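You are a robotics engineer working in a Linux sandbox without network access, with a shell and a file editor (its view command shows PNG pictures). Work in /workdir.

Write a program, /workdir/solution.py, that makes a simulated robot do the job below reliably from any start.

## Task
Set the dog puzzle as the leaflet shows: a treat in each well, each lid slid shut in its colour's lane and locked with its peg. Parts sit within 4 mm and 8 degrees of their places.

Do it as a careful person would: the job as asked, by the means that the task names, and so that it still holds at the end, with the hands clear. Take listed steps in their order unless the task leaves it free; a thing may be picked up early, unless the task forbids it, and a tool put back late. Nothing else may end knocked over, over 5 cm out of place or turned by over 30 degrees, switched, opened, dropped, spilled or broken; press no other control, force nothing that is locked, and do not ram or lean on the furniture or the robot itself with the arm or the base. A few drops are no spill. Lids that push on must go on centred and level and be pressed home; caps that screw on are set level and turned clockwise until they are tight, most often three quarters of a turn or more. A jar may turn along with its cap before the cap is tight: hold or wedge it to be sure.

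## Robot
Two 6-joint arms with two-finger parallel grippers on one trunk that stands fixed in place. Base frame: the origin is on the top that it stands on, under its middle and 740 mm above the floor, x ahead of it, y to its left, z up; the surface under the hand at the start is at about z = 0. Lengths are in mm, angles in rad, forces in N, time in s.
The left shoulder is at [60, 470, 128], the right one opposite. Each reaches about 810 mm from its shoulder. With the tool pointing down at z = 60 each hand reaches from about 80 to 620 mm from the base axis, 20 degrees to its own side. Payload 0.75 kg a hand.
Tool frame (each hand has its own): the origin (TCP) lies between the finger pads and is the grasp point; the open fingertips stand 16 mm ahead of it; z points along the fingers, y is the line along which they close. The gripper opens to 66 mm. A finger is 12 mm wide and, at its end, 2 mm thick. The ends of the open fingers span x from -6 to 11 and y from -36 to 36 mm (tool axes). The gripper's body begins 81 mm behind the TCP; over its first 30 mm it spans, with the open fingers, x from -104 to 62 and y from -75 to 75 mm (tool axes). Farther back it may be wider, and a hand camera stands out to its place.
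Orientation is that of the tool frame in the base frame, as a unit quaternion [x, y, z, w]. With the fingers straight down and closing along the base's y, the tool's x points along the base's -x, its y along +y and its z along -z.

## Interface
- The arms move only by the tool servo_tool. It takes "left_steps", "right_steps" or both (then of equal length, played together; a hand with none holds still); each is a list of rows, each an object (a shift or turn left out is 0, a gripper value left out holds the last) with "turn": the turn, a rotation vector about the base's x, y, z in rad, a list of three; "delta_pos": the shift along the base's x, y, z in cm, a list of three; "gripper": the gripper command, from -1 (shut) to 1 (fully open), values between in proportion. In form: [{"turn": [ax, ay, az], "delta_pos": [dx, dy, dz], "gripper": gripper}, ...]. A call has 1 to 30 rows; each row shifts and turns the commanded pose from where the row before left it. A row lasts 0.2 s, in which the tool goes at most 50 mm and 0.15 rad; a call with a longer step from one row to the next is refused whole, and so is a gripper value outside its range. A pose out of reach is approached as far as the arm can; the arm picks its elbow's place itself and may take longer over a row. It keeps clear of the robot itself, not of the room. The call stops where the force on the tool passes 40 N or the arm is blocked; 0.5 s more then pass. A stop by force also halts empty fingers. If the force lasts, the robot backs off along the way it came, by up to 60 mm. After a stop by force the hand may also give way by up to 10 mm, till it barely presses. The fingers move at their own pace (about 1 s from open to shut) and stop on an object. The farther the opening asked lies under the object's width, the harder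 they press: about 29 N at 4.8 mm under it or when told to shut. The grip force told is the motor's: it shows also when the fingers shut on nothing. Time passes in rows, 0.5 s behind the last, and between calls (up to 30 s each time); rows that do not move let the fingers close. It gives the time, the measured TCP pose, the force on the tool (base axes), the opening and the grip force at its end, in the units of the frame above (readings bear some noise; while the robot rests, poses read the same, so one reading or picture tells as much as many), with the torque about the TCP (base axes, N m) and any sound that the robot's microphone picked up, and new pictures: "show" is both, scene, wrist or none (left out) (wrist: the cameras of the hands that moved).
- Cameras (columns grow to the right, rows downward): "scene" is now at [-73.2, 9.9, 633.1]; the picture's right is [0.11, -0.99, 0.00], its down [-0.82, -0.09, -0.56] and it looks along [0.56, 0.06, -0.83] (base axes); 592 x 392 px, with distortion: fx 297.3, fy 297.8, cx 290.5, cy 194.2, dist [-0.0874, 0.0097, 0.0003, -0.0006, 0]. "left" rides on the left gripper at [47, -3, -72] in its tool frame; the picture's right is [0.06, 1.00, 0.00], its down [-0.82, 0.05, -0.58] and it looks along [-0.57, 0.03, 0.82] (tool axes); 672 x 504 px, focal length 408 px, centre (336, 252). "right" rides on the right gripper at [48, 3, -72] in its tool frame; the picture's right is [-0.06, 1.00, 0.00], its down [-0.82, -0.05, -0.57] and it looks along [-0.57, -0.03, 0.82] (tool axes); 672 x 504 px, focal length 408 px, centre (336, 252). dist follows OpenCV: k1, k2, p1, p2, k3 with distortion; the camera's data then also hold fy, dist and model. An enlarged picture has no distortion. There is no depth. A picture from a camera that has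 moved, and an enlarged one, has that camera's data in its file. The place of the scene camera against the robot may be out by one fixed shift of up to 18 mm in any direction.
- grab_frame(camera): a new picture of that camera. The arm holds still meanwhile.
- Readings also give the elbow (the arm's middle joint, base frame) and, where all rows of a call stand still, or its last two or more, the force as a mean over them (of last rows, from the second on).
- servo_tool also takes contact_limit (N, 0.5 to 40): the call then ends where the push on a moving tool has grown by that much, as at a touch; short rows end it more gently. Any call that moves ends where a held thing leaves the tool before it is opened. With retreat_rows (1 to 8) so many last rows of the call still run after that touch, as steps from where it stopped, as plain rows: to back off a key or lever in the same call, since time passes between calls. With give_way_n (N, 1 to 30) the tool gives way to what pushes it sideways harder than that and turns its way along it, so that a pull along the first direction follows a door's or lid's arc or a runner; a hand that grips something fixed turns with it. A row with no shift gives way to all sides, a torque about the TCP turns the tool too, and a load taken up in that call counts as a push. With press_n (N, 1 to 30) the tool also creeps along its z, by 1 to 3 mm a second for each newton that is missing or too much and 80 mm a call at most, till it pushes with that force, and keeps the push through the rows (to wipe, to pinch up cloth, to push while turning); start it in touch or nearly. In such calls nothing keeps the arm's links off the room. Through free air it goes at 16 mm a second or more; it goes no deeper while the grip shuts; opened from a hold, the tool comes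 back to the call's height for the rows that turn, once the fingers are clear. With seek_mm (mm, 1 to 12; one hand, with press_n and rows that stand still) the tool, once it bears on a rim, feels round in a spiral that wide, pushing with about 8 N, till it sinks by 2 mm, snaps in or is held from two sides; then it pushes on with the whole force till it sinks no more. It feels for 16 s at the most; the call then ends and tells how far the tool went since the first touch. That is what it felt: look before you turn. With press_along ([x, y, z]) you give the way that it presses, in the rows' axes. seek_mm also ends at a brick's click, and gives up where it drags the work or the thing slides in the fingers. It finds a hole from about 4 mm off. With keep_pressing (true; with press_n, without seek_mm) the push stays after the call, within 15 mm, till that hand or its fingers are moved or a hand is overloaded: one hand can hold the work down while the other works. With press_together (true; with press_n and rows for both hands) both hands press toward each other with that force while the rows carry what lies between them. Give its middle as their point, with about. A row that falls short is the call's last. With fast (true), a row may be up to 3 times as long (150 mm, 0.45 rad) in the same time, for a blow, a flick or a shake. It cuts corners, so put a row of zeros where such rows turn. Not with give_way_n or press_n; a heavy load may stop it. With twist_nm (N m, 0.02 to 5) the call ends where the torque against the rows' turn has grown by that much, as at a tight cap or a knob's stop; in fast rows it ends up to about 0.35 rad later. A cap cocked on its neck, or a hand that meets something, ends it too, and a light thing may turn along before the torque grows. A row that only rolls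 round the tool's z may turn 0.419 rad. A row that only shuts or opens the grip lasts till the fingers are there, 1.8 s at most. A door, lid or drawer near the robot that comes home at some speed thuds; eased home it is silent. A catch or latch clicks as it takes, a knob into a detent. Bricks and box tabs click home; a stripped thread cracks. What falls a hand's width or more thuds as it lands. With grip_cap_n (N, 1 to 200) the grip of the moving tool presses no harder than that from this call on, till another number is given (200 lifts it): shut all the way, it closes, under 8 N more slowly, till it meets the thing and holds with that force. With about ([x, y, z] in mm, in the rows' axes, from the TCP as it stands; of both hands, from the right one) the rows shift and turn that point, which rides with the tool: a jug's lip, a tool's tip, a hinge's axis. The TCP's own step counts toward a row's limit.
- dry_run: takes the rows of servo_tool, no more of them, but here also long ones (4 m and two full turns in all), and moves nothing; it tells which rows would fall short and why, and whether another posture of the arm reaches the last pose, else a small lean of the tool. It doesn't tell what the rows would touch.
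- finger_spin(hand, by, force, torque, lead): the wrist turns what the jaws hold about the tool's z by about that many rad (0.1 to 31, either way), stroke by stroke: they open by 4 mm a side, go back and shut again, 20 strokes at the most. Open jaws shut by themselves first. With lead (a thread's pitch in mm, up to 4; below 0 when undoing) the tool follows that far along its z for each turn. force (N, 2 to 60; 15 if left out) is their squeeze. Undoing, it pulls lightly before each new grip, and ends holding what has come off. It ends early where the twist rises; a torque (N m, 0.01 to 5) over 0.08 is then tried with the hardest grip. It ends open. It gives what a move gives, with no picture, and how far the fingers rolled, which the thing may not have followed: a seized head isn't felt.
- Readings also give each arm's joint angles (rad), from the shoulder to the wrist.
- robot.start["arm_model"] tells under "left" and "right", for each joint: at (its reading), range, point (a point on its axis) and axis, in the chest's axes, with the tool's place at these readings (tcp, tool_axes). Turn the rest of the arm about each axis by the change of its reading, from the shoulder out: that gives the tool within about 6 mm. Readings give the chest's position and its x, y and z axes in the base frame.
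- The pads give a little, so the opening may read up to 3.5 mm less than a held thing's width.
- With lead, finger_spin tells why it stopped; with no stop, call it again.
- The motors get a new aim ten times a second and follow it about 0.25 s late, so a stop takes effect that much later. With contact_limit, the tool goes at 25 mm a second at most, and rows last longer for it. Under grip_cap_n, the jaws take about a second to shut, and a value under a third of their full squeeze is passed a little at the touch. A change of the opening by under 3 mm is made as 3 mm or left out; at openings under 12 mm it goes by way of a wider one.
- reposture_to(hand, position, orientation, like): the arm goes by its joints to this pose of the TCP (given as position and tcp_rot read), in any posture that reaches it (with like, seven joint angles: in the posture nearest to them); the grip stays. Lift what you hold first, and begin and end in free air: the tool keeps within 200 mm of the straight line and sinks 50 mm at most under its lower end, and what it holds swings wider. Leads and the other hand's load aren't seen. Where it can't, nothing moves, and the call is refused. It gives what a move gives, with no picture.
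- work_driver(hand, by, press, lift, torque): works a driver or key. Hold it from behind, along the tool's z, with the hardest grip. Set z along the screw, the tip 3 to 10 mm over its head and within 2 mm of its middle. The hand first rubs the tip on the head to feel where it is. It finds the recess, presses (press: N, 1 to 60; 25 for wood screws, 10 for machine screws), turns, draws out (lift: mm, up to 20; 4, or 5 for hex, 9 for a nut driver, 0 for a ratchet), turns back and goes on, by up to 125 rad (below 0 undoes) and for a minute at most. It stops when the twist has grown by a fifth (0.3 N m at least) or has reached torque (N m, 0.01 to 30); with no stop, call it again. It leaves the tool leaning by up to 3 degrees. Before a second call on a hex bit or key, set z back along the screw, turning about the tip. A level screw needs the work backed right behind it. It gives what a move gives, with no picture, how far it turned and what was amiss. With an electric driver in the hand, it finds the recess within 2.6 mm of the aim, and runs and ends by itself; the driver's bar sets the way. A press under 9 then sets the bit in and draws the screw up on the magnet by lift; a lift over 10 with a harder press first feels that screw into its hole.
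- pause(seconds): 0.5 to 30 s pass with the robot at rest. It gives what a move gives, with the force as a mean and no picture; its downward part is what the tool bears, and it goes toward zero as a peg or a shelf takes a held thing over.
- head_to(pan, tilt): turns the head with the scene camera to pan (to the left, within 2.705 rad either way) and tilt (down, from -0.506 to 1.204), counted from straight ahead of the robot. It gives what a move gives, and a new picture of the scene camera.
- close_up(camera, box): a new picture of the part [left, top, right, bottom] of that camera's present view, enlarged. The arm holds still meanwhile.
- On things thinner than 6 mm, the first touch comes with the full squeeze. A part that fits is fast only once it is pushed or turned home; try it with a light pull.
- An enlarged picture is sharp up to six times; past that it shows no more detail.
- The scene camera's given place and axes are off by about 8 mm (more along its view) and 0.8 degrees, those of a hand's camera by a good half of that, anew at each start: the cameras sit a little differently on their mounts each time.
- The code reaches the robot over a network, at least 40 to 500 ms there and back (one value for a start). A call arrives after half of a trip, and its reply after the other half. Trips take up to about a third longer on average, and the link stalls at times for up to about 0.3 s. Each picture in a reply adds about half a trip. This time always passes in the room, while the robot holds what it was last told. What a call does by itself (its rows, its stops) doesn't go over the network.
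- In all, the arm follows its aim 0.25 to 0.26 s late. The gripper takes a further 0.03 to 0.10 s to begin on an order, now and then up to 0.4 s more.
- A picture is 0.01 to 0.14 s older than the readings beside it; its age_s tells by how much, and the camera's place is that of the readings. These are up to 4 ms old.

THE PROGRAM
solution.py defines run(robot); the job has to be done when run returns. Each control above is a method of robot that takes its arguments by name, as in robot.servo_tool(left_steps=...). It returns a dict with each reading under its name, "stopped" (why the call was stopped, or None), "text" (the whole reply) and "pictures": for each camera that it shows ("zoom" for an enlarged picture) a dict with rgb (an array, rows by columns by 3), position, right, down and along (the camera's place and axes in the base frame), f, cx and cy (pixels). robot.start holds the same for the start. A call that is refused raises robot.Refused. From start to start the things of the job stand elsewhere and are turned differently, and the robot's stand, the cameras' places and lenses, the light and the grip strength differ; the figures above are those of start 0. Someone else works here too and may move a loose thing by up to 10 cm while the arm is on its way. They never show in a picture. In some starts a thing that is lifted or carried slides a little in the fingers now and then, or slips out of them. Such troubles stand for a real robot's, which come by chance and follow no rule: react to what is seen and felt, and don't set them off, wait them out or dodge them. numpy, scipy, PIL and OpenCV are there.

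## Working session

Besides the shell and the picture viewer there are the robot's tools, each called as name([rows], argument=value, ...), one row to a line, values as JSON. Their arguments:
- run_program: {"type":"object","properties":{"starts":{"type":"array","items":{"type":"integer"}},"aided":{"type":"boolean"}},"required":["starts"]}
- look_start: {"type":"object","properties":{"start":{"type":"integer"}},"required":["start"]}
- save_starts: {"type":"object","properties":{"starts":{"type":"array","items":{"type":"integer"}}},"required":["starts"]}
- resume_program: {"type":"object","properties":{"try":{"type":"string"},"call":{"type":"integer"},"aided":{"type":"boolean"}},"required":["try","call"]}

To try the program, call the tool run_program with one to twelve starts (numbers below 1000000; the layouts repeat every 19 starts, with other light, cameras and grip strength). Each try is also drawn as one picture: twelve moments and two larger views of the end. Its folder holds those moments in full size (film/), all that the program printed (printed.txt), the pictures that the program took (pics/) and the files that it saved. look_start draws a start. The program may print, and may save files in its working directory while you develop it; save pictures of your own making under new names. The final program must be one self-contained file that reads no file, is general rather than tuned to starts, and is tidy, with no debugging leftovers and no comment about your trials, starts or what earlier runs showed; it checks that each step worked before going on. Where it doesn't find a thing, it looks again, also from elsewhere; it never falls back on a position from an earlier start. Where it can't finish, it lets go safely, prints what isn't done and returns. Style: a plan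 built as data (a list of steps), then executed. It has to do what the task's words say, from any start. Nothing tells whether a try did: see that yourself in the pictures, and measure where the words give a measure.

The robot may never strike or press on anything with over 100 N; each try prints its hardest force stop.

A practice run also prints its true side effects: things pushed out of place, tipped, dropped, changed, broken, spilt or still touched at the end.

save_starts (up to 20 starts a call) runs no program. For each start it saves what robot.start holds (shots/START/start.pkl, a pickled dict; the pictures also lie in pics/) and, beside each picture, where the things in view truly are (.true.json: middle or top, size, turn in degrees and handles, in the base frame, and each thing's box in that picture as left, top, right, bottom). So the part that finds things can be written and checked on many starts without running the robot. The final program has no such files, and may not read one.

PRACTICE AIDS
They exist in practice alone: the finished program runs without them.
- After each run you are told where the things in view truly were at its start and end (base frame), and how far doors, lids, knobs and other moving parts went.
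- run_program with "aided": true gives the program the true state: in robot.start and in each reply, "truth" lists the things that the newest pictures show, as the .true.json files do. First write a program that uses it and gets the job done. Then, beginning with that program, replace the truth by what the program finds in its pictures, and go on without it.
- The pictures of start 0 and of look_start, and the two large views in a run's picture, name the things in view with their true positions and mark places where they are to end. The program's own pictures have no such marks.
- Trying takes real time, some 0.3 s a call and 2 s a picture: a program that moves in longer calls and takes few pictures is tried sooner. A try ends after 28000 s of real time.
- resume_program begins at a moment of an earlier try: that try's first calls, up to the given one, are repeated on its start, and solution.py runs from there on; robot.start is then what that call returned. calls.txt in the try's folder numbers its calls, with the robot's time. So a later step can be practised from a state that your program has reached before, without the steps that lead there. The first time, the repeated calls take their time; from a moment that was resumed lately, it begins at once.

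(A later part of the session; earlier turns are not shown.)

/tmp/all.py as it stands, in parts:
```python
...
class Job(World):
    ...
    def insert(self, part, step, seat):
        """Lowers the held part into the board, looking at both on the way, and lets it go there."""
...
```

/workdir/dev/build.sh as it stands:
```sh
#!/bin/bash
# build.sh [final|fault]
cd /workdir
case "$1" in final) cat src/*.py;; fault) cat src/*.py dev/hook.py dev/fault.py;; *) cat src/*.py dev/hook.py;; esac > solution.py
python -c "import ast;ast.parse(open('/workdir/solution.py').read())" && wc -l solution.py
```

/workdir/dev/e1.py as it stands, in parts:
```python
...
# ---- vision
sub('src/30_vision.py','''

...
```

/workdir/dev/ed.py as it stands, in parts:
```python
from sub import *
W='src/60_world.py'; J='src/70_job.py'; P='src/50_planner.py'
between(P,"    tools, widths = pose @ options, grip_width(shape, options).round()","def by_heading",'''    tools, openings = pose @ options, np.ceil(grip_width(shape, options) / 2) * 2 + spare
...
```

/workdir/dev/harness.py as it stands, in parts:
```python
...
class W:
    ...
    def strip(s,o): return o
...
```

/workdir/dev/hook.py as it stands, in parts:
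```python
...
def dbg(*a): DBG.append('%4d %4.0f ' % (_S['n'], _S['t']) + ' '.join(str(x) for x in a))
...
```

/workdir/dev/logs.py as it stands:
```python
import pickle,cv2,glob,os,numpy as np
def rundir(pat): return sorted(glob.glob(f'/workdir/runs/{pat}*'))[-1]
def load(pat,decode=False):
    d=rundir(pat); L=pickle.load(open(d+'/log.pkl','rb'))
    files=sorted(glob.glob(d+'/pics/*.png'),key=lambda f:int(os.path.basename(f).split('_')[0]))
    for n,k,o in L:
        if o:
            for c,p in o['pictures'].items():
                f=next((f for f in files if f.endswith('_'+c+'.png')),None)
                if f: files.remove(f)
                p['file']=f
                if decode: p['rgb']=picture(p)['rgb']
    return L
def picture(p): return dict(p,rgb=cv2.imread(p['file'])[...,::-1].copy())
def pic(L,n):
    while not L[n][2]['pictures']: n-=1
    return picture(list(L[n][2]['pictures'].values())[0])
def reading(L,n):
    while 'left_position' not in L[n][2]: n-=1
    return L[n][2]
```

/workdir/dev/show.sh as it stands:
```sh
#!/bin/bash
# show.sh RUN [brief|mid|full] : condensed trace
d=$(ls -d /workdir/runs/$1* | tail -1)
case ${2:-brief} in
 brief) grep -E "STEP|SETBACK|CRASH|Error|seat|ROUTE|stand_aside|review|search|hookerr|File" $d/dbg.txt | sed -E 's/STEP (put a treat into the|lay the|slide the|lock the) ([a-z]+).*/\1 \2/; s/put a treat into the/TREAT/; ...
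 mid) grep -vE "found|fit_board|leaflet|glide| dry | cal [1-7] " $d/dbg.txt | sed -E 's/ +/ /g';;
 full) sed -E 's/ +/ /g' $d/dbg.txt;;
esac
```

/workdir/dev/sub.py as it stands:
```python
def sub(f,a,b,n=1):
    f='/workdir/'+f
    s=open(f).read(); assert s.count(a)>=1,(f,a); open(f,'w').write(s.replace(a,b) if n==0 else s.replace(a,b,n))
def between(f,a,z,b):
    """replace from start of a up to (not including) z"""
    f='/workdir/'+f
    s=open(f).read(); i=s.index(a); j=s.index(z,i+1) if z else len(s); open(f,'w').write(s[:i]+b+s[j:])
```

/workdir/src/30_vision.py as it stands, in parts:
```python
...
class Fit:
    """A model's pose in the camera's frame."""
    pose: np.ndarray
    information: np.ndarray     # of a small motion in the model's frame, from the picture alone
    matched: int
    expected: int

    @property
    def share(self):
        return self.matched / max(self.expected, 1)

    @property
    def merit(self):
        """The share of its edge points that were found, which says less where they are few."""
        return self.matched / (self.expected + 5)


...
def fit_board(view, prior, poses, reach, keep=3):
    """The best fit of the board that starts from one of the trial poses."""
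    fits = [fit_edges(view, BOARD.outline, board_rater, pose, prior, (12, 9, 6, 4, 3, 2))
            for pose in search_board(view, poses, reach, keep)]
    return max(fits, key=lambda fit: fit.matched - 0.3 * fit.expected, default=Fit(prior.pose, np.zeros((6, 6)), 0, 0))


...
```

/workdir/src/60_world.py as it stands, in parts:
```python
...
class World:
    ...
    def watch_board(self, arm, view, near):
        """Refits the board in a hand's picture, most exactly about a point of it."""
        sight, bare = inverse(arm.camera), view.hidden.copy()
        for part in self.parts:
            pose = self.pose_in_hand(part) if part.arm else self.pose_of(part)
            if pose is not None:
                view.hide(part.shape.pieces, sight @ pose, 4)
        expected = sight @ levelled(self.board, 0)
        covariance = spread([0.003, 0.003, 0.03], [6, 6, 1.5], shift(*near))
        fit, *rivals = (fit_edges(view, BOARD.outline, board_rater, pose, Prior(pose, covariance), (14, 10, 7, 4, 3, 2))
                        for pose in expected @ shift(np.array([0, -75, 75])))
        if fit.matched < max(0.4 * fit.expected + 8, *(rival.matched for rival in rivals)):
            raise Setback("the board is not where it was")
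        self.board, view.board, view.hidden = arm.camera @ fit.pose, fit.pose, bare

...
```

```bash
cd /workdir/dev; python rep.py 022 2>&1 | grep -E "^==" ; echo; d=../runs/022_start50/dbg.txt; grep -n SETBACK $d | cut -c1-110; grep -B14 -A8 "no room" $d | grep -vE "glide|fit_board|leaflet|found (red|blue|yel|green)" | sed -E 's/ +/ /g' | cut -c1-130; echo; grep -B3 -A6 "watch_board the board" $d | grep -vE "glide|fit_board|leaflet" | sed -E 's/ +/ /g' | cut -c1-130
```

```text
== 022_start43 treats [1.2, 5.3, 1.0, 0.5] cals 8 chi 22.3 maxF 19
== 022_start45 treats [2.2, 0.4, 0.8, 1.0] cals 8 chi 12.0 maxF 18
== 022_start47 treats [1.9, 1.9, 2.5, 0.8, 1.2] cals 8 chi 20.3 maxF 20
== 022_start50 treats [48.1, 48.1, 5.4, 0.7, 1.3, 48.1, 48.1, 48.1, 48.1, 48.1, 48.1, 48.1, 48.1, 1.4] cals 8 chi 11.7 maxF 18

47:  47  121 SETBACK FAULT drop dog treat (133 -96 109)
48:  47  121 SETBACK insert practice drop
74:  57  144 SETBACK plan_pick no hand can take the dog treat where it lies
103:  76  186 SETBACK FAULT drop dog treat (139 -100 106)
104:  76  186 SETBACK insert practice drop
193: 173  346 SETBACK stand_aside there is no room to stand the dog treat up
261: 249  501 SETBACK set_part the red lid is not where it was
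352: 371  696 SETBACK FAULT drop yellow lid (388 231 119)
353: 371  696 SETBACK insert practice drop
407: 437  786 SETBACK FAULT drop green lid (334 203 112)
408: 437  786 SETBACK nudge practice drop
463: 509  900 SETBACK FAULT drop red peg (416 -109 99)
464: 509  900 SETBACK nudge practice drop
509: 563  983 SETBACK FAULT drop blue peg (361 87 144)
510: 563  983 SETBACK insert practice drop
574: 656 1129 SETBACK FAULT drop yellow peg (171 53 110)
575: 656 1129 SETBACK nudge practice drop
614: 703 1212 SETBACK watch_board the board is not where it was
 146 307 board 160/217 141/216 67/133 (173.4 15.7 -0.1) h91.8 t0.0 err(1.4 2.7 -0.1)0.8
 146 307 part 101/117 54/138 seat (-120.5 0.1 34.6) h-12.9 t79.4 true(-112.0 -0.0 17.0)
 147 307 dry every row is in reach
 147 307 plan left lean -50 span 495
 150 311 board 113/153 94/145 37/74 (173.4 15.3 0.3) h91.8 t0.1 err(1.4 2.3 0.3)0.8
 150 311 part 110/122 112/132 seat (-120.5 0.7 33.1) h-11.2 t78.9 true(-112.0 -0.0 17.0)
 157 321 grip 0.0 -> 24.3 5.4
 159 323 load 34/112 88/114 pad (-9.9 -3.0 12.9) lean -64.5 side 0.7 (175.6 -107.0 75.7) h81.9 t92.9 err(1.6 -6.0 9.7)-2.1
 159 323 stand_aside
 171 344 grip 31.3 -> 31.1 0.0
 173 346 SETBACK stand_aside there is no room to stand the dog treat up
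 173 346 recover
 176 354 scene board (173.1 15.6 0.0) h91.7 t0.0 err(1.1 2.6 0.0)0.7
 177 356 found dog treat (175.4 -98.3 34.2) h0.0 t0.0 err(1.4 0.7 16.2)4.0

 700 1199 board 243/265 132/246 125/198 (173.1 15.4 -0.4) h91.8 t0.1 err(2.1 2.4 -0.4)0.8
 700 1199 part 112/113 seat (112.9 -0.6 10.4) h0.1 t0.1 true(113.0 -1.0 10.0)
 700 1199 review
 703 1212 SETBACK watch_board the board is not where it was
 703 1212 board 85/103 89/175 47/74 (173.1 15.4 -0.4) h91.8 t0.1 err(2.1 2.4 -0.4)0.8
 703 1212 part None
 703 1212 recover
 706 1220 scene board (173.0 15.7 0.0) h91.7 t0.0 err(2.0 2.7 0.0)0.7
```

```bash
cd /workdir/dev; d=../runs/022_start43/dbg.txt; a=$(grep "FAULT drop red peg" $d | awk '{print $1}'); ./show.sh 022_start43 mid >/dev/null; awk -v a=$a '$1>=a && $1<=a+62' $d | grep -E "SETBACK|red peg|part |search|grip" | grep -v STEP | sed -E 's/ +/ /g' | cut -c1-130
```

```text
 438 753 SETBACK FAULT drop red peg (266 83 142)
 438 753 SETBACK insert practice drop
 439 754 grip 0.0 -> 0.0 21.5
 443 763 found red peg (312.7 27.6 34.2) h0.0 t0.0 err(-3.3 -1.4 -1.8)0.0
 445 770 part 0/0 None
 448 783 part 75/82 75/82 seat (-37.5 73.6 38.5) h89.8 t15.4 true(-40.0 70.0 36.0)
 452 798 part 0/0 0/0 None
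 452 798 SETBACK set_part the red peg is not where it was
 460 816 found red peg None
 462 821 part 0/73 25/43 None
 465 832 part 0/50 31/43 seat (-36.1 80.2 45.5) h-175.8 t87.4 true(-40.0 70.0 36.0)
 465 832 search red peg (328.0 22.7 45.6) h93.7 t87.3 err(12.0 -6.3 9.6)3.7
 468 844 part 37/85 None
 471 856 part 0/77 25/66 None
 471 856 SETBACK set_part the red peg is not where it was
 478 872 found red peg None
 480 877 part 0/74 23/50 None
 483 888 part 0/47 29/40 seat (-35.4 80.0 45.9) h-176.0 t87.2 true(-40.0 70.0 36.0)
 483 888 search red peg (327.8 21.7 46.0) h93.6 t87.1 err(11.8 -7.3 10.0)3.6
 487 903 part 16/70 None
 491 920 part 0/86 None
 491 920 SETBACK set_part the red peg is not where it was
 498 936 found red peg None
 500 940 part 0/72 38/41 seat (-40.4 64.4 35.9) h90.6 t4.0 true(-40.0 70.0 36.0)
 500 940 search red peg (312.6 27.3 35.8) h0.1 t4.0 err(-3.4 -1.7 -0.2)0.1
```

```bash
cd /workdir/dev; d=../runs/022_start43/dbg.txt; a=$(grep "FAULT drop dog" $d | tail -1 | awk '{print $1}'); awk -v a=$a '$1>=a && $1<=a+45' $d | grep -E "SETBACK|STEP|part |load|search|grip" | sed -E 's/ +/ /g' | cut -c1-140 | head -12; echo; d=../runs/022_start50/dbg.txt; awk '$1>=76 && $1<=146' $d | grep -E "SETBACK|STEP|part |search" | sed -E 's/ +/ /g' | cut -c1-120 | head -8; awk '$1>=177 && $1<=252' $d | grep -E "SETBACK|STEP|part |search|load|found red l" | sed -E 's/ +/ /g' | cut -c1-120 | tail -9
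```

```text
 124 261 SETBACK FAULT drop dog treat (301 23 103)
 124 261 SETBACK insert practice drop
 125 262 grip 0.0 -> 0.0 9.3
 129 270 STEP put a treat into the blue lane's well
 131 279 part 46/85 46/85 seat (-38.0 44.7 10.0) h-0.1 t0.0 true(-36.0 43.0 8.0)
 131 279 STEP put a treat into the yellow lane's well
 134 288 part 97/109 98/109 (383.6 -274.9 4.3) h0.3 t0.0 err(0.6 -2.9 0.3)-3.7
 139 293 part 139/153 139/153 (383.4 -274.1 4.8) h-0.8 t0.0 err(0.4 -2.1 0.8)-4.8
 142 299 grip 0.0 -> 24.3 5.3
 144 301 load 97/104 98/105 pad (-0.6 -1.0 13.7) lean 0.2 side 0.1 (384.4 -271.9 79.8) h0.4 t0.8 err(0.4 -1.9 -1.2)-3.6
 146 305 load 87/104 86/104 pad (-0.5 -0.9 13.5) lean 0.4 side 0.1 (297.6 -50.9 86.5) h29.9 t1.1 err(0.6 -1.9 0.5)-4.1
 150 309 load 90/104 89/104 pad (-0.4 -0.8 13.2) lean 0.7 side 0.1 (292.6 -50.4 48.9) h30.1 t1.2 err(1.6 -1.4 0.9)-3.9

 76 186 SETBACK FAULT drop dog treat (139 -100 106)
 76 186 SETBACK insert practice drop
 81 196 STEP put a treat into the red lane's well
 83 206 part 56/82 56/82 seat (-107.9 48.0 10.0) h0.3 t0.0 true(-107.2 48.9 10.0)
 83 206 STEP put a treat into the blue lane's well
 85 211 part 100/111 101/111 (359.4 -238.0 5.4) h0.1 t0.0 err(5.4 5.0 1.4)-1.9
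 90 217 part 134/149 133/149 (359.4 -238.5 5.4) h-0.4 t0.0 err(5.4 4.5 1.4)-2.4
 109 242 part 51/103 60/115 seat (-34.5 48.2 10.0) h0.5 t0.0 true(-37.2 48.7 10.0)
 222 461 part 152/160 154/160 (370.0 421.3 1.5) h1.6 t0.0 err(-4.0 5.3 1.5)-7.4
 228 469 load 104/108 105/108 pad (-0.6 0.2 11.3) lean 0.6 side 0.7 (371.7 421.1 82.4) h1.1 t1.3 err(-4.3 5.1 1.4)7.1
 230 476 load 99/106 100/106 pad (-0.6 0.2 11.3) lean 0.9 side 0.8 (130.1 130.7 86.0) h-73.2 t1.3 err(0.1 1.7 0.0)6.8
 235 481 load 92/107 92/106 pad (-0.5 0.1 11.1) lean 1.0 side 0.8 (121.8 126.9 47.8) h-73.5 t0.5 err(-0.2 1.9 0.8)6.5
 242 489 part 73/131 79/131 seat (113.1 48.6 10.1) h0.2 t0.0 true(113.9 48.0 10.0)
 242 489 STEP lay the red lid into its lane
 244 493 part 151/160 151/160 (369.0 39.6 -1.5) h86.6 t0.0 err(1.0 4.6 -1.5)0.6
 249 501 part 12/119 None
 249 501 SETBACK set_part the red lid is not where it was
```

```bash
cd /workdir/dev; grep "found red lid" ../runs/022_start50/dbg.txt | sed -E 's/ +/ /g' | cut -c1-70 | tail -3; cat > /tmp/e.py <<'EOF'
import sys; sys.path.insert(0,'/workdir/dev')
from sub import *
sub('src/30_vision.py','''    @property
    def merit(self):
''','''    @property
    def score(self):
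        """For choosing between fits of one model: found edge points count for it, and missed ones against it."""
        return self.matched - 0.3 * self.expected

    @property
    def merit(self):
''')
sub('src/30_vision.py','key=lambda fit: fit.matched - 0.3 * fit.expected','key=lambda fit: fit.score',0)
sub('src/60_world.py','''        if fit.matched < max(0.4 * fit.expected + 8, *(rival.matched for rival in rivals)):''','''        if fit.matched < 0.4 * fit.expected + 8 or any(rival.score > fit.score for rival in rivals):''')
EOF
python /tmp/e.py; grep -n "fit.score" ../src/*.py | cut -c1-150; python - <<'EOF'
import glob,re
rows=[]
for d in sorted(glob.glob('/workdir/runs/0*/dbg.txt')):
    if d.split('/')[-2][:3]<'014': continue
    for l in open(d):
        if l[9:].strip().startswith('board '):
            F=[(int(a),int(b)) for a,b in re.findall(r'(\d+)/(\d+)',l)]
            if len(F)==3:
                s=[a-.3*b for a,b in F]; rows.append((round(s[0]-max(s[1:]),1),F,d.split('/')[-2],l.split()[0]))
print(len(rows))
for r in sorted(rows)[:8]: print(r)
EOF
```

```text
 81 196 found red lid (369.7 40.2 0.0) h90.0 t0.0 err(1.7 5.2 0.0)4.0
 177 356 found red lid (369.7 40.2 0.0) h90.0 t0.0 err(1.7 5.2 0.0)4.0
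 254 510 found red lid (422.5 8.7 0.0) h75.0 t0.0 err(2.5 6.7 0.0)3.0
../src/30_vision.py:261:    return max(fits, key=lambda fit: fit.score, default=Fit(prior.pose, np.zeros((6, 6)), 0, 0))
../src/30_vision.py:316:    return max(fits, key=lambda fit: fit.score)
../src/60_world.py:265:        if fit.matched < 0.4 * fit.expected + 8 or any(rival.score > fit.score for rival in rivals):
2903
(-21.4, [(12, 122), (9, 172), (4, 24)], '019_start109', '75')
(1.6, [(52, 52), (51, 54), (33, 39)], '022_start43', '510')
(6.9, [(86, 86), (54, 65), (80, 89)], '017_start39', '948')
(7.3, [(88, 134), (46, 64), (81, 135)], '020_start108', '135')
(7.6, [(61, 97), (54, 99), (43, 66)], '020_start111', '303')
(7.8, [(111, 116), (69, 96), (105, 122)], '020_start112', '629')
(8.2, [(96, 102), (86, 96), (72, 88)], '019_start109', '629')
(8.9, [(80, 84), (72, 87), (45, 64)], '022_start47', '774')
```

```bash
cd /workdir; dev/build.sh final; python /tmp/unused.py; awk 'length>120' solution.py | wc -l; grep -nE "open\(|pickle|truth|dbg|import " solution.py; grep -niE "#.*(start|trial|run |try )" solution.py; md5sum solution.py
```

```text
1953 solution.py
unused def __str__
unused const Y
outline unused {'view'}
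rate unused {'steps'}
attr never read set()
undefined set()
0
7:from dataclasses import dataclass
9:import cv2
10:import numpy as np
11:from scipy.optimize import least_squares
12:from scipy.spatial.transform import Rotation
812d1761e77ca0a8fbe30b7b737ae20f  solution.py
```

run_program(starts=[200,202,204,205,206,208,209,210,212,214,216,218])

```text
start 200: the program ran to its end; ended at 961 s after 600 calls; force stops 0; side effects: none; picture: runs/023_start200/film.png
truly, at the start (base frame, mm): dog puzzle board middle [310.0, -34.0, 21.0], turned -89.0 degrees; dog treat middle [281.0, -303.0, 12.0], turned -81.0 degrees; red sliding lid middle [280.0, 184.0, 16.0], turned 4.0 degrees; round peg middle [189.0, -291.0, 26.0], turned -19.0 degrees; dog treat middle [290.0, -362.0, 12.0], turned -81.0 degrees; blue sliding lid middle [-12.0, 257.0, 16.0], turned 8.0 degrees; square peg middle [441.0, 137.0, 26.0], turned -80.0 degrees; dog treat middle [340.0, -294.0, 12.0], turned -81.0 degrees; yellow sliding lid middle [445.0, 261.0, 16.0], turned -77.0 degrees; six-sided peg middle [476.0, -142.0, 26.0], turned 167.0 degrees; dog treat middle [350.0, -353.0, 12.0], turned -81.0 degrees; green sliding lid middle [138.0, 94.0, 16.0], turned -77.0 degrees; oval peg middle [442.0, 26.0, 26.0], turned -70.0 degrees; treat dish middle [315.0, -328.0, 4.0], turned -81.0 degrees; leaflet middle [615.0, 17.0, 133.0], turned -88.0 degrees
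truly, at the end (base frame, mm): dog puzzle board middle [310.0, -34.0, 21.0], turned -89.0 degrees; dog treat middle [358.0, 4.0, 18.0], turned -21.0 degrees; red sliding lid middle [359.0, 80.0, 46.0], turned -89.0 degrees; round peg middle [308.0, 78.0, 36.0], turned 117.0 degrees; dog treat middle [360.0, -146.0, 18.0], turned -9.0 degrees; blue sliding lid middle [360.0, 3.0, 46.0], turned -89.0 degrees; square peg middle [308.0, 4.0, 36.0], turned -89.0 degrees; dog treat middle [357.0, 80.0, 18.0], turned -158.0 degrees; yellow sliding lid middle [360.0, -70.0, 46.0], turned -89.0 degrees; six-sided peg middle [309.0, -72.0, 36.0], turned 150.0 degrees; dog treat middle [359.0, -71.0, 18.0], turned -9.0 degrees; green sliding lid middle [361.0, -146.0, 46.0], turned -89.0 degrees; oval peg middle [310.0, -146.0, 36.0], turned -90.0 degrees; treat dish middle [315.0, -328.0, 4.0], turned -81.0 degrees
While trying to lay the red lid into its lane: the red lid is not where it was.
The puzzle is set.

start 202: the program ran to its end; ended at 800 s after 527 calls; force stops 0; side effects: none; picture: runs/023_start202/film.png
truly, at the start (base frame, mm): dog puzzle board middle [172.0, 13.0, 21.0], turned 91.0 degrees; dog treat middle [301.0, -215.0, 12.0], turned -118.0 degrees; red sliding lid middle [368.0, 35.0, 16.0], turned -94.0 degrees; round peg middle [415.0, -116.0, 26.0], turned -133.0 degrees; dog treat middle [273.0, -268.0, 12.0], turned -118.0 degrees; blue sliding lid middle [130.0, 301.0, 16.0], turned -85.0 degrees; square peg middle [437.0, 180.0, 26.0], turned -43.0 degrees; dog treat middle [354.0, -243.0, 12.0], turned -118.0 degrees; yellow sliding lid middle [428.0, 350.0, 16.0], turned -24.0 degrees; six-sided peg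 middle [481.0, -251.0, 26.0], turned 34.0 degrees; dog treat middle [326.0, -296.0, 12.0], turned -118.0 degrees; green sliding lid middle [332.0, 203.0, 16.0], turned -88.0 degrees; oval peg middle [309.0, 326.0, 26.0], turned -115.0 degrees; treat dish middle [313.0, -256.0, 4.0], turned -118.0 degrees; leaflet middle [668.0, 12.0, 133.0], turned -89.0 degrees
truly, at the end (base frame, mm): dog puzzle board middle [171.0, 13.0, 21.0], turned 91.0 degrees; dog treat middle [124.0, -101.0, 18.0], turned -56.0 degrees; red sliding lid middle [122.0, -99.0, 46.0], turned -89.0 degrees; round peg middle [173.0, -99.0, 36.0], turned -42.0 degrees; blue sliding lid middle [121.0, -26.0, 46.0], turned 91.0 degrees; square peg middle [173.0, -25.0, 36.0], turned -90.0 degrees; yellow sliding lid middle [120.0, 50.0, 46.0], turned -89.0 degrees; six-sided peg middle [171.0, 50.0, 36.0], turned 151.0 degrees; green sliding lid middle [120.0, 124.0, 46.0], turned -89.0 degrees; oval peg middle [170.0, 126.0, 36.0], turned 90.0 degrees; treat dish middle [313.0, -256.0, 4.0], turned -118.0 degrees
The puzzle is set.

start 204: the program ran to its end; ended at 1076 s after 631 calls; force stops 0; side effects: none; picture: runs/023_start204/film.png
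truly, at the start (base frame, mm): dog puzzle board middle [323.0, -36.0, 21.0], turned -94.0 degrees; dog treat middle [246.0, -295.0, 12.0], turned -91.0 degrees; red sliding lid middle [510.0, 284.0, 16.0], turned 174.0 degrees; round peg middle [184.0, -137.0, 26.0], turned -77.0 degrees; dog treat middle [245.0, -355.0, 12.0], turned -91.0 degrees; blue sliding lid middle [116.0, 32.0, 16.0], turned 33.0 degrees; square peg middle [401.0, 217.0, 26.0], turned -69.0 degrees; dog treat middle [306.0, -296.0, 12.0], turned -91.0 degrees; yellow sliding lid middle [503.0, 82.0, 16.0], turned -34.0 degrees; six-sided peg middle [512.0, -143.0, 26.0], turned -156.0 degrees; dog treat middle [305.0, -356.0, 12.0], turned -91.0 degrees; green sliding lid middle [412.0, 366.0, 16.0], turned 98.0 degrees; oval peg middle [313.0, 178.0, 26.0], turned 63.0 degrees; treat dish middle [276.0, -326.0, 4.0], turned -91.0 degrees; leaflet middle [658.0, -31.0, 133.0], turned -91.0 degrees
truly, at the end (base frame, mm): dog puzzle board middle [323.0, -36.0, 21.0], turned -94.0 degrees; red sliding lid middle [381.0, 73.0, 46.0], turned -94.0 degrees; round peg middle [331.0, 77.0, 36.0], turned -84.0 degrees; blue sliding lid middle [376.0, -1.0, 46.0], turned 86.0 degrees; square peg middle [324.0, 1.0, 36.0], turned -5.0 degrees; yellow sliding lid middle [370.0, -77.0, 46.0], turned -95.0 degrees; six-sided peg middle [319.0, -73.0, 36.0], turned -35.0 degrees; green sliding lid middle [364.0, -152.0, 46.0], turned -94.0 degrees; oval peg middle [313.0, -148.0, 36.0], turned -95.0 degrees; treat dish middle [276.0, -326.0, 4.0], turned -91.0 degrees
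The puzzle is set.

start 205: the program ran to its end; ended at 1082 s after 639 calls; force stops 0; side effects: none; picture: runs/023_start205/film.png
truly, at the start (base frame, mm): dog puzzle board middle [409.0, 5.0, 21.0], turned 84.0 degrees; dog treat middle [315.0, -298.0, 12.0], turned -77.0 degrees; red sliding lid middle [242.0, 203.0, 16.0], turned -69.0 degrees; round peg middle [204.0, -359.0, 26.0], turned 97.0 degrees; dog treat middle [328.0, -356.0, 12.0], turned -77.0 degrees; blue sliding lid middle [164.0, 110.0, 16.0], turned -106.0 degrees; square peg middle [195.0, -21.0, 26.0], turned -103.0 degrees; dog treat middle [373.0, -284.0, 12.0], turned -77.0 degrees; yellow sliding lid middle [351.0, 294.0, 16.0], turned 95.0 degrees; six-sided peg middle [514.0, -296.0, 26.0], turned 160.0 degrees; dog treat middle [387.0, -342.0, 12.0], turned -77.0 degrees; green sliding lid middle [140.0, 263.0, 16.0], turned -32.0 degrees; oval peg middle [502.0, 357.0, 26.0], turned -64.0 degrees; treat dish middle [351.0, -320.0, 4.0], turned -77.0 degrees; leaflet middle [645.0, 27.0, 133.0], turned -93.0 degrees
truly, at the end (base frame, mm): dog puzzle board middle [409.0, 5.0, 21.0], turned 84.0 degrees; red sliding lid middle [347.0, -101.0, 46.0], turned 84.0 degrees; round peg middle [398.0, -107.0, 36.0], turned -135.0 degrees; blue sliding lid middle [355.0, -27.0, 46.0], turned -96.0 degrees; square peg middle [405.0, -31.0, 36.0], turned -96.0 degrees; yellow sliding lid middle [363.0, 47.0, 46.0], turned 84.0 degrees; six-sided peg middle [414.0, 42.0, 36.0], turned -156.0 degrees; green sliding lid middle [371.0, 123.0, 46.0], turned 84.0 degrees; oval peg middle [422.0, 117.0, 36.0], turned -95.0 degrees; treat dish middle [351.0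, -320.0, 4.0], turned -77.0 degrees
The puzzle is set.

start 206: the program ran to its end; ended at 1013 s after 589 calls; force stops 0; side effects: none; picture: runs/023_start206/film.png
truly, at the start (base frame, mm): dog puzzle board middle [359.0, 36.0, 21.0], turned 73.0 degrees; dog treat middle [392.0, -231.0, 12.0], turned -71.0 degrees; red sliding lid middle [406.0, 338.0, 16.0], turned -77.0 degrees; round peg middle [303.0, -182.0, 26.0], turned 106.0 degrees; dog treat middle [412.0, -288.0, 12.0], turned -71.0 degrees; blue sliding lid middle [160.0, 342.0, 16.0], turned 71.0 degrees; square peg middle [113.0, 171.0, 26.0], turned 146.0 degrees; dog treat middle [449.0, -212.0, 12.0], turned -71.0 degrees; yellow sliding lid middle [314.0, 448.0, 16.0], turned 113.0 degrees; six-sided peg middle [116.0, -125.0, 26.0], turned -58.0 degrees; dog treat middle [469.0, -268.0, 12.0], turned -71.0 degrees; green sliding lid middle [258.0, 349.0, 16.0], turned 149.0 degrees; oval peg middle [353.0, 251.0, 26.0], turned 172.0 degrees; treat dish middle [430.0, -250.0, 4.0], turned -71.0 degrees; leaflet middle [608.0, 68.0, 133.0], turned -91.0 degrees
truly, at the end (base frame, mm): dog puzzle board middle [359.0, 36.0, 21.0], turned 73.0 degrees; red sliding lid middle [279.0, -58.0, 46.0], turned -107.0 degrees; round peg middle [327.0, -72.0, 36.0], turned -87.0 degrees; dog treat middle [345.0, 158.0, 18.0], turned 79.0 degrees; blue sliding lid middle [300.0, 15.0, 46.0], turned -107.0 degrees; square peg middle [349.0, 1.0, 36.0], turned -17.0 degrees; yellow sliding lid middle [322.0, 86.0, 46.0], turned -107.0 degrees; six-sided peg middle [370.0, 72.0, 36.0], turned 14.0 degrees; dog treat middle [324.0, 86.0, 18.0], turned 81.0 degrees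; green sliding lid middle [343.0, 158.0, 46.0], turned 73.0 degrees; oval peg middle [392.0, 144.0, 36.0], turned -106.0 degrees; treat dish middle [430.0, -250.0, 4.0], turned -71.0 degrees
While trying to lay the yellow lid into its lane: the yellow lid is not where it was.
The puzzle is set.

start 208: the program ran to its end; ended at 439 s after 145 calls; force stops 0; side effects: none; picture: runs/023_start208/film.png
truly, at the start (base frame, mm): dog puzzle board middle [268.0, 47.0, 21.0], turned 22.0 degrees; dog treat middle [325.0, -173.0, 12.0], turned -94.0 degrees; red sliding lid middle [368.0, 291.0, 16.0], turned -143.0 degrees; round peg middle [469.0, -221.0, 26.0], turned -168.0 degrees; dog treat middle [321.0, -233.0, 12.0], turned -94.0 degrees; blue sliding lid middle [232.0, 351.0, 16.0], turned 131.0 degrees; square peg middle [40.0, 153.0, 26.0], turned -108.0 degrees; dog treat middle [385.0, -177.0, 12.0], turned -94.0 degrees; yellow sliding lid middle [353.0, 406.0, 16.0], turned -37.0 degrees; six-sided peg middle [144.0, -319.0, 26.0], turned -10.0 degrees; dog treat middle [381.0, -237.0, 12.0], turned -94.0 degrees; green sliding lid middle [486.0, 335.0, 16.0], turned -151.0 degrees; oval peg middle [274.0, 258.0, 26.0], turned 75.0 degrees; treat dish middle [353.0, -205.0, 4.0], turned -94.0 degrees; leaflet middle [618.0, 28.0, 133.0], turned -92.0 degrees
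truly, at the end (base frame, mm): dog puzzle board middle [268.0, 47.0, 21.0], turned 22.0 degrees; dog treat middle [325.0, -173.0, 12.0], turned -94.0 degrees; red sliding lid middle [368.0, 291.0, 16.0], turned -143.0 degrees; round peg middle [469.0, -221.0, 26.0], turned -168.0 degrees; dog treat middle [321.0, -233.0, 12.0], turned -94.0 degrees; blue sliding lid middle [232.0, 351.0, 16.0], turned 131.0 degrees; square peg middle [40.0, 153.0, 26.0], turned -108.0 degrees; dog treat middle [385.0, -177.0, 12.0], turned -94.0 degrees; yellow sliding lid middle [353.0, 406.0, 16.0], turned -37.0 degrees; six-sided peg middle [144.0, -319.0, 26.0], turned -10.0 degrees; dog treat middle [381.0, -237.0, 12.0], turned -94.0 degrees; green sliding lid middle [486.0, 335.0, 16.0], turned -151.0 degrees; oval peg middle [274.0, 258.0, 26.0], turned 75.0 degrees; treat dish middle [353.0, -205.0, 4.0], turned -94.0 degrees
Starting the measurements again: the right hand's views of the board do not agree.
Starting the measurements again: the right hand's views of the board do not agree.
Starting the measurements again: the right hand's views of the board do not agree.
Starting the measurements again: the right hand's views of the board do not agree.
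Giving up: the arms could not be measured against the board.
Not done: put a treat into the red lane's well; put a treat into the blue lane's well; put a treat into the yellow lane's well; put a treat into the green lane's well; lay the red lid into its lane; slide the red lid shut; lay the blue lid into its lane; slide the blue lid shut; lay the yellow lid into its lane; slide the yellow lid shut; lay the green lid into its lane; slide the green lid shut; lock the red lid with its peg; lock the blue lid with its peg; lock the yellow lid with its peg; lock the green lid with its peg.

start 209: the program ran to its end; ended at 928 s after 600 calls; force stops 0; side effects: none; picture: runs/023_start209/film.png
truly, at the start (base frame, mm): dog puzzle board middle [366.0, -55.0, 21.0], turned -100.0 degrees; dog treat middle [376.0, -308.0, 12.0], turned -124.0 degrees; red sliding lid middle [547.0, 329.0, 16.0], turned 119.0 degrees; round peg middle [95.0, -77.0, 26.0], turned -64.0 degrees; dog treat middle [343.0, -358.0, 12.0], turned -124.0 degrees; blue sliding lid middle [135.0, 270.0, 16.0], turned -102.0 degrees; square peg middle [296.0, 231.0, 26.0], turned -22.0 degrees; dog treat middle [426.0, -341.0, 12.0], turned -124.0 degrees; yellow sliding lid middle [178.0, -65.0, 16.0], turned -33.0 degrees; six-sided peg middle [135.0, -152.0, 26.0], turned 75.0 degrees; dog treat middle [392.0, -391.0, 12.0], turned -124.0 degrees; green sliding lid middle [194.0, 104.0, 16.0], turned 29.0 degrees; oval peg middle [386.0, 209.0, 26.0], turned -101.0 degrees; treat dish middle [384.0, -349.0, 4.0], turned -124.0 degrees; leaflet middle [646.0, 12.0, 133.0], turned -97.0 degrees
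truly, at the end (base frame, mm): dog puzzle board middle [367.0, -55.0, 21.0], turned -100.0 degrees; red sliding lid middle [435.0, 49.0, 46.0], turned -100.0 degrees; round peg middle [384.0, 57.0, 36.0], turned -58.0 degrees; blue sliding lid middle [422.0, -26.0, 46.0], turned 80.0 degrees; square peg middle [372.0, -17.0, 36.0], turned -99.0 degrees; yellow sliding lid middle [410.0, -100.0, 46.0], turned -100.0 degrees; six-sided peg middle [359.0, -92.0, 36.0], turned 80.0 degrees; green sliding lid middle [397.0, -174.0, 46.0], turned 80.0 degrees; oval peg middle [347.0, -165.0, 36.0], turned -99.0 degrees; treat dish middle [384.0, -349.0, 4.0], turned -124.0 degrees
The puzzle is set.

start 210: the program ran to its end; ended at 1068 s after 683 calls; force stops 0; side effects: none; picture: runs/023_start210/film.png
truly, at the start (base frame, mm): dog puzzle board middle [325.0, 127.0, 21.0], turned -89.0 degrees; dog treat middle [333.0, -144.0, 12.0], turned -59.0 degrees; red sliding lid middle [207.0, 349.0, 16.0], turned 61.0 degrees; round peg middle [148.0, -213.0, 26.0], turned 40.0 degrees; dog treat middle [364.0, -196.0, 12.0], turned -59.0 degrees; blue sliding lid middle [384.0, 376.0, 16.0], turned -124.0 degrees; square peg middle [311.0, 399.0, 26.0], turned 78.0 degrees; dog treat middle [385.0, -113.0, 12.0], turned -59.0 degrees; yellow sliding lid middle [133.0, 172.0, 16.0], turned 20.0 degrees; six-sided peg middle [436.0, -288.0, 26.0], turned 102.0 degrees; dog treat middle [415.0, -165.0, 12.0], turned -59.0 degrees; green sliding lid middle [439.0, 488.0, 16.0], turned -81.0 degrees; oval peg middle [217.0, 528.0, 26.0], turned 107.0 degrees; treat dish middle [374.0, -155.0, 4.0], turned -59.0 degrees; leaflet middle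 [569.0, 204.0, 133.0], turned -96.0 degrees
truly, at the end (base frame, mm): dog puzzle board middle [325.0, 127.0, 21.0], turned -89.0 degrees; red sliding lid middle [372.0, 241.0, 46.0], turned -89.0 degrees; round peg middle [320.0, 240.0, 36.0], turned 161.0 degrees; blue sliding lid middle [374.0, 166.0, 46.0], turned 91.0 degrees; square peg middle [323.0, 165.0, 36.0], turned 91.0 degrees; yellow sliding lid middle [376.0, 92.0, 46.0], turned 91.0 degrees; six-sided peg middle [325.0, 90.0, 36.0], turned -89.0 degrees; green sliding lid middle [378.0, 15.0, 46.0], turned 91.0 degrees; oval peg middle [326.0, 15.0, 36.0], turned -89.0 degrees; leaflet middle [569.0, 204.0, 133.0], turned -96.0 degrees; treat dish middle [374.0, -155.0, 4.0], turned -59.0 degrees
While trying to lock the green lid with its peg: the green peg is not where it was.
While trying to lock the green lid with its peg: the green peg is not where it was.
The puzzle is set.

start 212: the program ran to its end; ended at 1017 s after 614 calls; force stops 0; side effects: none; picture: runs/023_start212/film.png
truly, at the start (base frame, mm): dog puzzle board middle [348.0, 52.0, 21.0], turned -87.0 degrees; dog treat middle [326.0, -209.0, 12.0], turned -74.0 degrees; red sliding lid middle [508.0, 308.0, 16.0], turned 82.0 degrees; round peg middle [188.0, -115.0, 26.0], turned 54.0 degrees; dog treat middle [342.0, -266.0, 12.0], turned -74.0 degrees; blue sliding lid middle [291.0, 490.0, 16.0], turned 17.0 degrees; square peg middle [192.0, 170.0, 26.0], turned -125.0 degrees; dog treat middle [383.0, -192.0, 12.0], turned -74.0 degrees; yellow sliding lid middle [171.0, 85.0, 16.0], turned -154.0 degrees; six-sided peg middle [484.0, -149.0, 26.0], turned 50.0 degrees; dog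 treat middle [400.0, -250.0, 12.0], turned -74.0 degrees; green sliding lid middle [173.0, 270.0, 16.0], turned -108.0 degrees; oval peg middle [177.0, -1.0, 26.0], turned 75.0 degrees; treat dish middle [363.0, -229.0, 4.0], turned -74.0 degrees; leaflet middle [650.0, -13.0, 133.0], turned -94.0 degrees
truly, at the end (base frame, mm): dog puzzle board middle [348.0, 52.0, 21.0], turned -87.0 degrees; red sliding lid middle [393.0, 166.0, 46.0], turned 93.0 degrees; round peg middle [342.0, 165.0, 36.0], turned 92.0 degrees; blue sliding lid middle [396.0, 92.0, 46.0], turned -87.0 degrees; square peg middle [345.0, 89.0, 36.0], turned 2.0 degrees; yellow sliding lid middle [400.0, 18.0, 46.0], turned -87.0 degrees; six-sided peg middle [349.0, 14.0, 36.0], turned 93.0 degrees; green sliding lid middle [404.0, -57.0, 46.0], turned 93.0 degrees; oval peg middle [352.0, -60.0, 36.0], turned 92.0 degrees; treat dish middle [363.0, -229.0, 4.0], turned -74.0 degrees
The puzzle is set.

start 214: the program ran to its end; ended at 1036 s after 572 calls; force stops 0; side effects: none; picture: runs/023_start214/film.png
truly, at the start (base frame, mm): dog puzzle board middle [244.0, -10.0, 21.0], turned -90.0 degrees; dog treat middle [329.0, -245.0, 12.0], turned -116.0 degrees; red sliding lid middle [152.0, 361.0, 16.0], turned -171.0 degrees; round peg middle [383.0, -108.0, 26.0], turned 158.0 degrees; dog treat middle [303.0, -299.0, 12.0], turned -116.0 degrees; blue sliding lid middle [-65.0, 173.0, 16.0], turned 6.0 degrees; square peg middle [157.0, 191.0, 26.0], turned -110.0 degrees; dog treat middle [383.0, -272.0, 12.0], turned -116.0 degrees; yellow sliding lid middle [262.0, 261.0, 16.0], turned -33.0 degrees; six-sided peg middle [97.0, -43.0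, 26.0], turned -79.0 degrees; dog treat middle [357.0, -326.0, 12.0], turned -116.0 degrees; green sliding lid middle [55.0, 94.0, 16.0], turned 66.0 degrees; oval peg middle [414.0, 149.0, 26.0], turned 157.0 degrees; leaflet middle [554.0, -101.0, 133.0], turned -91.0 degrees; treat dish middle [343.0, -285.0, 4.0], turned -116.0 degrees
truly, at the end (base frame, mm): dog puzzle board middle [244.0, -10.0, 21.0], turned -90.0 degrees; red sliding lid middle [294.0, 103.0, 46.0], turned -90.0 degrees; round peg middle [243.0, 102.0, 36.0], turned -172.0 degrees; blue sliding lid middle [294.0, 28.0, 46.0], turned 89.0 degrees; square peg middle [242.0, 27.0, 36.0], turned 90.0 degrees; yellow sliding lid middle [294.0, -48.0, 46.0], turned -90.0 degrees; six-sided peg middle [243.0, -48.0, 36.0], turned 89.0 degrees; green sliding lid middle [294.0, -123.0, 46.0], turned 90.0 degrees; oval peg middle [243.0, -122.0, 36.0], turned 90.0 degrees; treat dish middle [343.0, -285.0, 4.0], turned -116.0 degrees; leaflet middle [554.0, -101.0, 133.0], turned -91.0 degrees
The puzzle is set.

start 216: the program ran to its end; ended at 1100 s after 656 calls; force stops 0; side effects: none; picture: runs/023_start216/film.png
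truly, at the start (base frame, mm): dog puzzle board middle [358.0, 104.0, 21.0], turned 176.0 degrees; dog treat middle [265.0, -191.0, 12.0], turned -87.0 degrees; red sliding lid middle [396.0, 451.0, 16.0], turned 11.0 degrees; round peg middle [517.0, -146.0, 26.0], turned 109.0 degrees; dog treat middle [269.0, -251.0, 12.0], turned -87.0 degrees; blue sliding lid middle [173.0, 313.0, 16.0], turned -21.0 degrees; square peg middle [124.0, 223.0, 26.0], turned 174.0 degrees; dog treat middle [325.0, -188.0, 12.0], turned -87.0 degrees; yellow sliding lid middle [220.0, 445.0, 16.0], turned 75.0 degrees; six-sided peg middle [430.0, -57.0, 26.0], turned 84.0 degrees; dog treat middle [328.0, -248.0, 12.0], turned -87.0 degrees; green sliding lid middle [578.0, 324.0, 16.0], turned -27.0 degrees; oval peg middle [320.0, -58.0, 26.0], turned 147.0 degrees; treat dish middle [297.0, -220.0, 4.0], turned -87.0 degrees; leaflet middle [653.0, 39.0, 133.0], turned -91.0 degrees
truly, at the end (base frame, mm): dog puzzle board middle [358.0, 104.0, 21.0], turned 176.0 degrees; red sliding lid middle [466.0, 46.0, 46.0], turned -4.0 degrees; round peg middle [471.0, 97.0, 36.0], turned 173.0 degrees; blue sliding lid middle [391.0, 52.0, 46.0], turned -4.0 degrees; square peg middle [396.0, 103.0, 36.0], turned 86.0 degrees; yellow sliding lid middle [318.0, 57.0, 46.0], turned 176.0 degrees; six-sided peg middle [321.0, 107.0, 36.0], turned 116.0 degrees; green sliding lid middle [243.0, 63.0, 46.0], turned 176.0 degrees; oval peg middle [246.0, 114.0, 36.0], turned -4.0 degrees; treat dish middle [297.0, -220.0, 4.0], turned -87.0 degrees
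The puzzle is set.

start 218: the program ran to its end; ended at 1055 s after 630 calls; force stops 0; side effects: none; picture: runs/023_start218/film.png
truly, at the start (base frame, mm): dog puzzle board middle [361.0, -124.0, 21.0], turned -179.0 degrees; dog treat middle [363.0, -334.0, 12.0], turned -99.0 degrees; red sliding lid middle [359.0, 201.0, 16.0], turned 98.0 degrees; round peg middle [132.0, -110.0, 26.0], turned -86.0 degrees; dog treat middle [353.0, -393.0, 12.0], turned -99.0 degrees; blue sliding lid middle [579.0, 169.0, 16.0], turned -101.0 degrees; square peg middle [345.0, 97.0, 26.0], turned -111.0 degrees; dog treat middle [422.0, -344.0, 12.0], turned -99.0 degrees; yellow sliding lid middle [467.0, 46.0, 16.0], turned -72.0 degrees; six-sided peg middle [238.0, -332.0, 26.0], turned 112.0 degrees; dog treat middle [412.0, -403.0, 12.0], turned -99.0 degrees; green sliding lid middle [253.0, 82.0, 16.0], turned -126.0 degrees; oval peg middle [307.0, 291.0, 26.0], turned 6.0 degrees; treat dish middle [388.0, -368.0, 4.0], turned -99.0 degrees; leaflet middle [664.0, -125.0, 133.0], turned -88.0 degrees
truly, at the end (base frame, mm): dog puzzle board middle [361.0, -125.0, 21.0], turned -179.0 degrees; red sliding lid middle [475.0, -173.0, 46.0], turned 1.0 degrees; round peg middle [473.0, -122.0, 36.0], turned -142.0 degrees; dog treat middle [324.0, -173.0, 18.0], turned -54.0 degrees; blue sliding lid middle [400.0, -174.0, 46.0], turned -179.0 degrees; square peg middle [398.0, -124.0, 36.0], turned -89.0 degrees; yellow sliding lid middle [323.0, -176.0, 46.0], turned 1.0 degrees; six-sided peg middle [323.0, -124.0, 36.0], turned 61.0 degrees; dog treat middle [249.0, -176.0, 18.0], turned -9.0 degrees; green sliding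 lid middle [250.0, -177.0, 46.0], turned 1.0 degrees; oval peg middle [248.0, -125.0, 36.0], turned 1.0 degrees; treat dish middle [388.0, -368.0, 4.0], turned -99.0 degrees
While trying to lay the yellow lid into its lane: the yellow lid is not where it was.
The puzzle is set.
```

```bash
cd /workdir; cp solution.py dev/final_023.py; ls runs/023_start208/pics | grep png | head -40 | tr '\n' ' '; head -c 700 runs/023_start208/calls.txt; cat dev/mont.py | head -20
```

```text
000_left.png 000_right.png 000_scene.png 004_left.png 005_right.png 007_right.png 010_right.png 012_scene.png 013_zoom.png 016_left.png 018_left.png 022_left.png 026_left.png 031_right.png 033_right.png 037_right.png 043_right.png 046_right.png 050_right.png 054_right.png 058_scene.png 059_zoom.png 061_left.png 064_left.png 068_left.png 072_left.png 076_right.png 078_right.png 082_right.png 087_right.png 089_right.png 093_right.png 097_right.png 100_scene.png 101_zoom.png 103_left.png 105_left.png 109_left.png 112_left.png 116_right.png 1 4.6 s servo_tool
2 9.2 s servo_tool
3 9.4 s grab_frame
4 9.8 s grab_frame
5 11.8 s servo_tool
6 12.0 s grab_frame
7 15.1 s servo_tool
8 15.3 s grab_frame
9 19.7 s servo_tool
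10 21.0 s head_to
11 21.6 s close_up
12 27.6 s servo_tool
13 27.7 s grab_frame
14 31.5 s servo_tool
15 31.7 s grab_frame
16 39.0 s servo_tool
17 40.3 s servo_tool
18 40.5 s grab_frame
19 47.7 s servo_tool
20 50.4 s servo_tool
21 50.6 s grab_frame
22 55.6 s servo_tool
23 61.1 s servo_tool
24 61.3 s grab_frame
25 65.6 s servo_tool
26 65.8 s grab_frame
27 73.1 s servo_tool
28 74.2 s servo_tool
29 74.4 s grab_frame
30 81.8 s servo_tool
31 88.5 s servo_tool
32 90.8 s servo_tool
33 91.0 s grab_frame
34 96.3 s servo_tool
35 9import sys,numpy as np
from PIL import Image
def mont(files,out,cols=3,scale=1.0):
    ims=[Image.open(f).convert('RGB') if isinstance(f,str) else Image.fromarray(f) for f in files]
    ims=[i.resize((int(i.width*scale),int(i.height*scale)),Image.LANCZOS) for i in ims]
    w=max(i.width for i in ims);h=max(i.height for i in ims)
    rows=(len(ims)+cols-1)//cols
    M=Image.new('RGB',(w*cols,h*rows))
    for k,i in enumerate(ims): M.paste(i,((k%cols)*w,(k//cols)*h))
    M.save(out)
if __name__=='__main__':
    mont(sys.argv[4:],sys.argv[1],int(sys.argv[2]),float(sys.argv[3]))
```

```bash
cd /workdir/runs/023_start208/pics; python ../../../dev/mont.py ../../../dev/m.png 4 0.5 000_right.png 005_right.png 007_right.png 010_right.png 031_right.png 033_right.png 037_right.png 043_right.png 046_right.png 050_right.png 054_right.png 016_left.png; cat 005_right.json | head -c 900; cat ../../../dev/lib.py | head -30
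```

```text
{"position": [285.9, -448.0, 335.8], "right": [0.0645, 0.9978, 0.0159], "down": [0.8187, -0.0621, 0.5709], "along": [0.5706, -0.0238, -0.8209], "f": 407.5, "cx": 336.0, "cy": 252.0, "age_s": 0.112}import sys,glob,types,numpy as np
sys.path.insert(0,'/workdir/dev')
from logs import load,pic,picture,rundir,reading
from mont import mont
exec(compile(''.join(open(f).read() for f in sorted(glob.glob('/workdir/src/*.py'))),'/tmp/all.py','exec'))
open('/tmp/all.py','w').write(''.join(open(f).read() for f in sorted(glob.glob('/workdir/src/*.py'))))
np.set_printoptions(precision=2,suppress=True,linewidth=200)
def truth_pose(t): return shift(*t['centre'][:2],t['foot_top_z'][0])@turn(2,t['yaw']*DEG)
def find(o,n): 
    r=[t for t in o['truth'] if n in t['name']];return r[0] if r else None
def draw(view,outline,pose,im=None,col=(0,255,0)):
    im=np.clip(view.image,0,255).astype(np.uint8).copy() if im is None else im
    P=outline(view,pose)[0];px=view.project(transform(pose,P))
    for u,k in zip(px,view.shows(px)):
        if np.abs(u).max()<3000: cv2.circle(im,tuple(np.rint(u).astype(int).tolist()),1,col if k else (255,0,255),-1)
    return im
PAL=np.array([[150,150,150],[255,0,0],[0,0,255],[255,255,0],[0,200,0],[140,60,0],[230,190,130],[0,0,0],[255,255,255]],np.uint8)
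NAMES={'red sl':LIDS[RED],'blue sl':LIDS[BLUE],'yellow sl':LIDS[YELLOW],'green sl':LIDS[GREEN],'round':PEGS[RED],'square':PEGS[BLUE],'six':PEGS[YELLOW],'oval':PEGS[GREEN],'dog treat':TREAT}
```

View /workdir/dev/m.png

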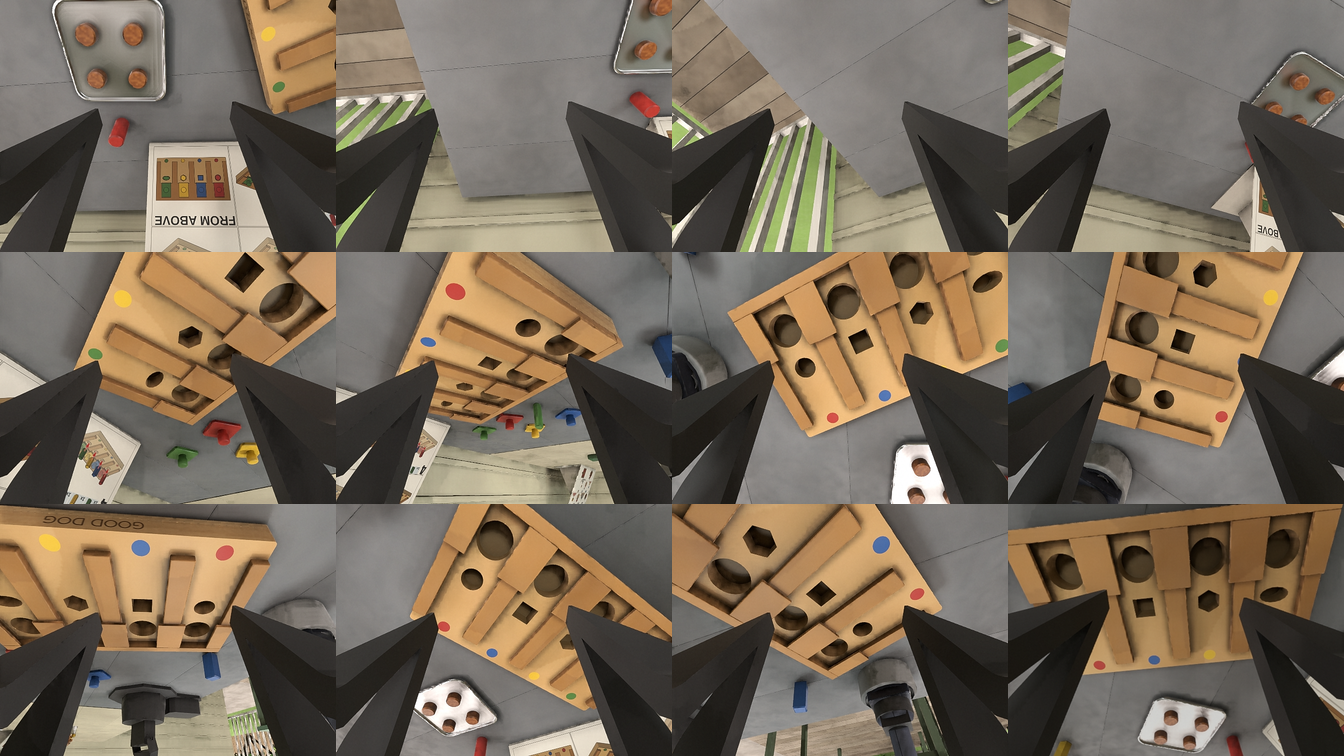

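save_starts(starts=[208])

```text
shots/208: start.pkl, pics/000_scene.true.json, pics/000_right.true.json, pics/000_left.true.json
```

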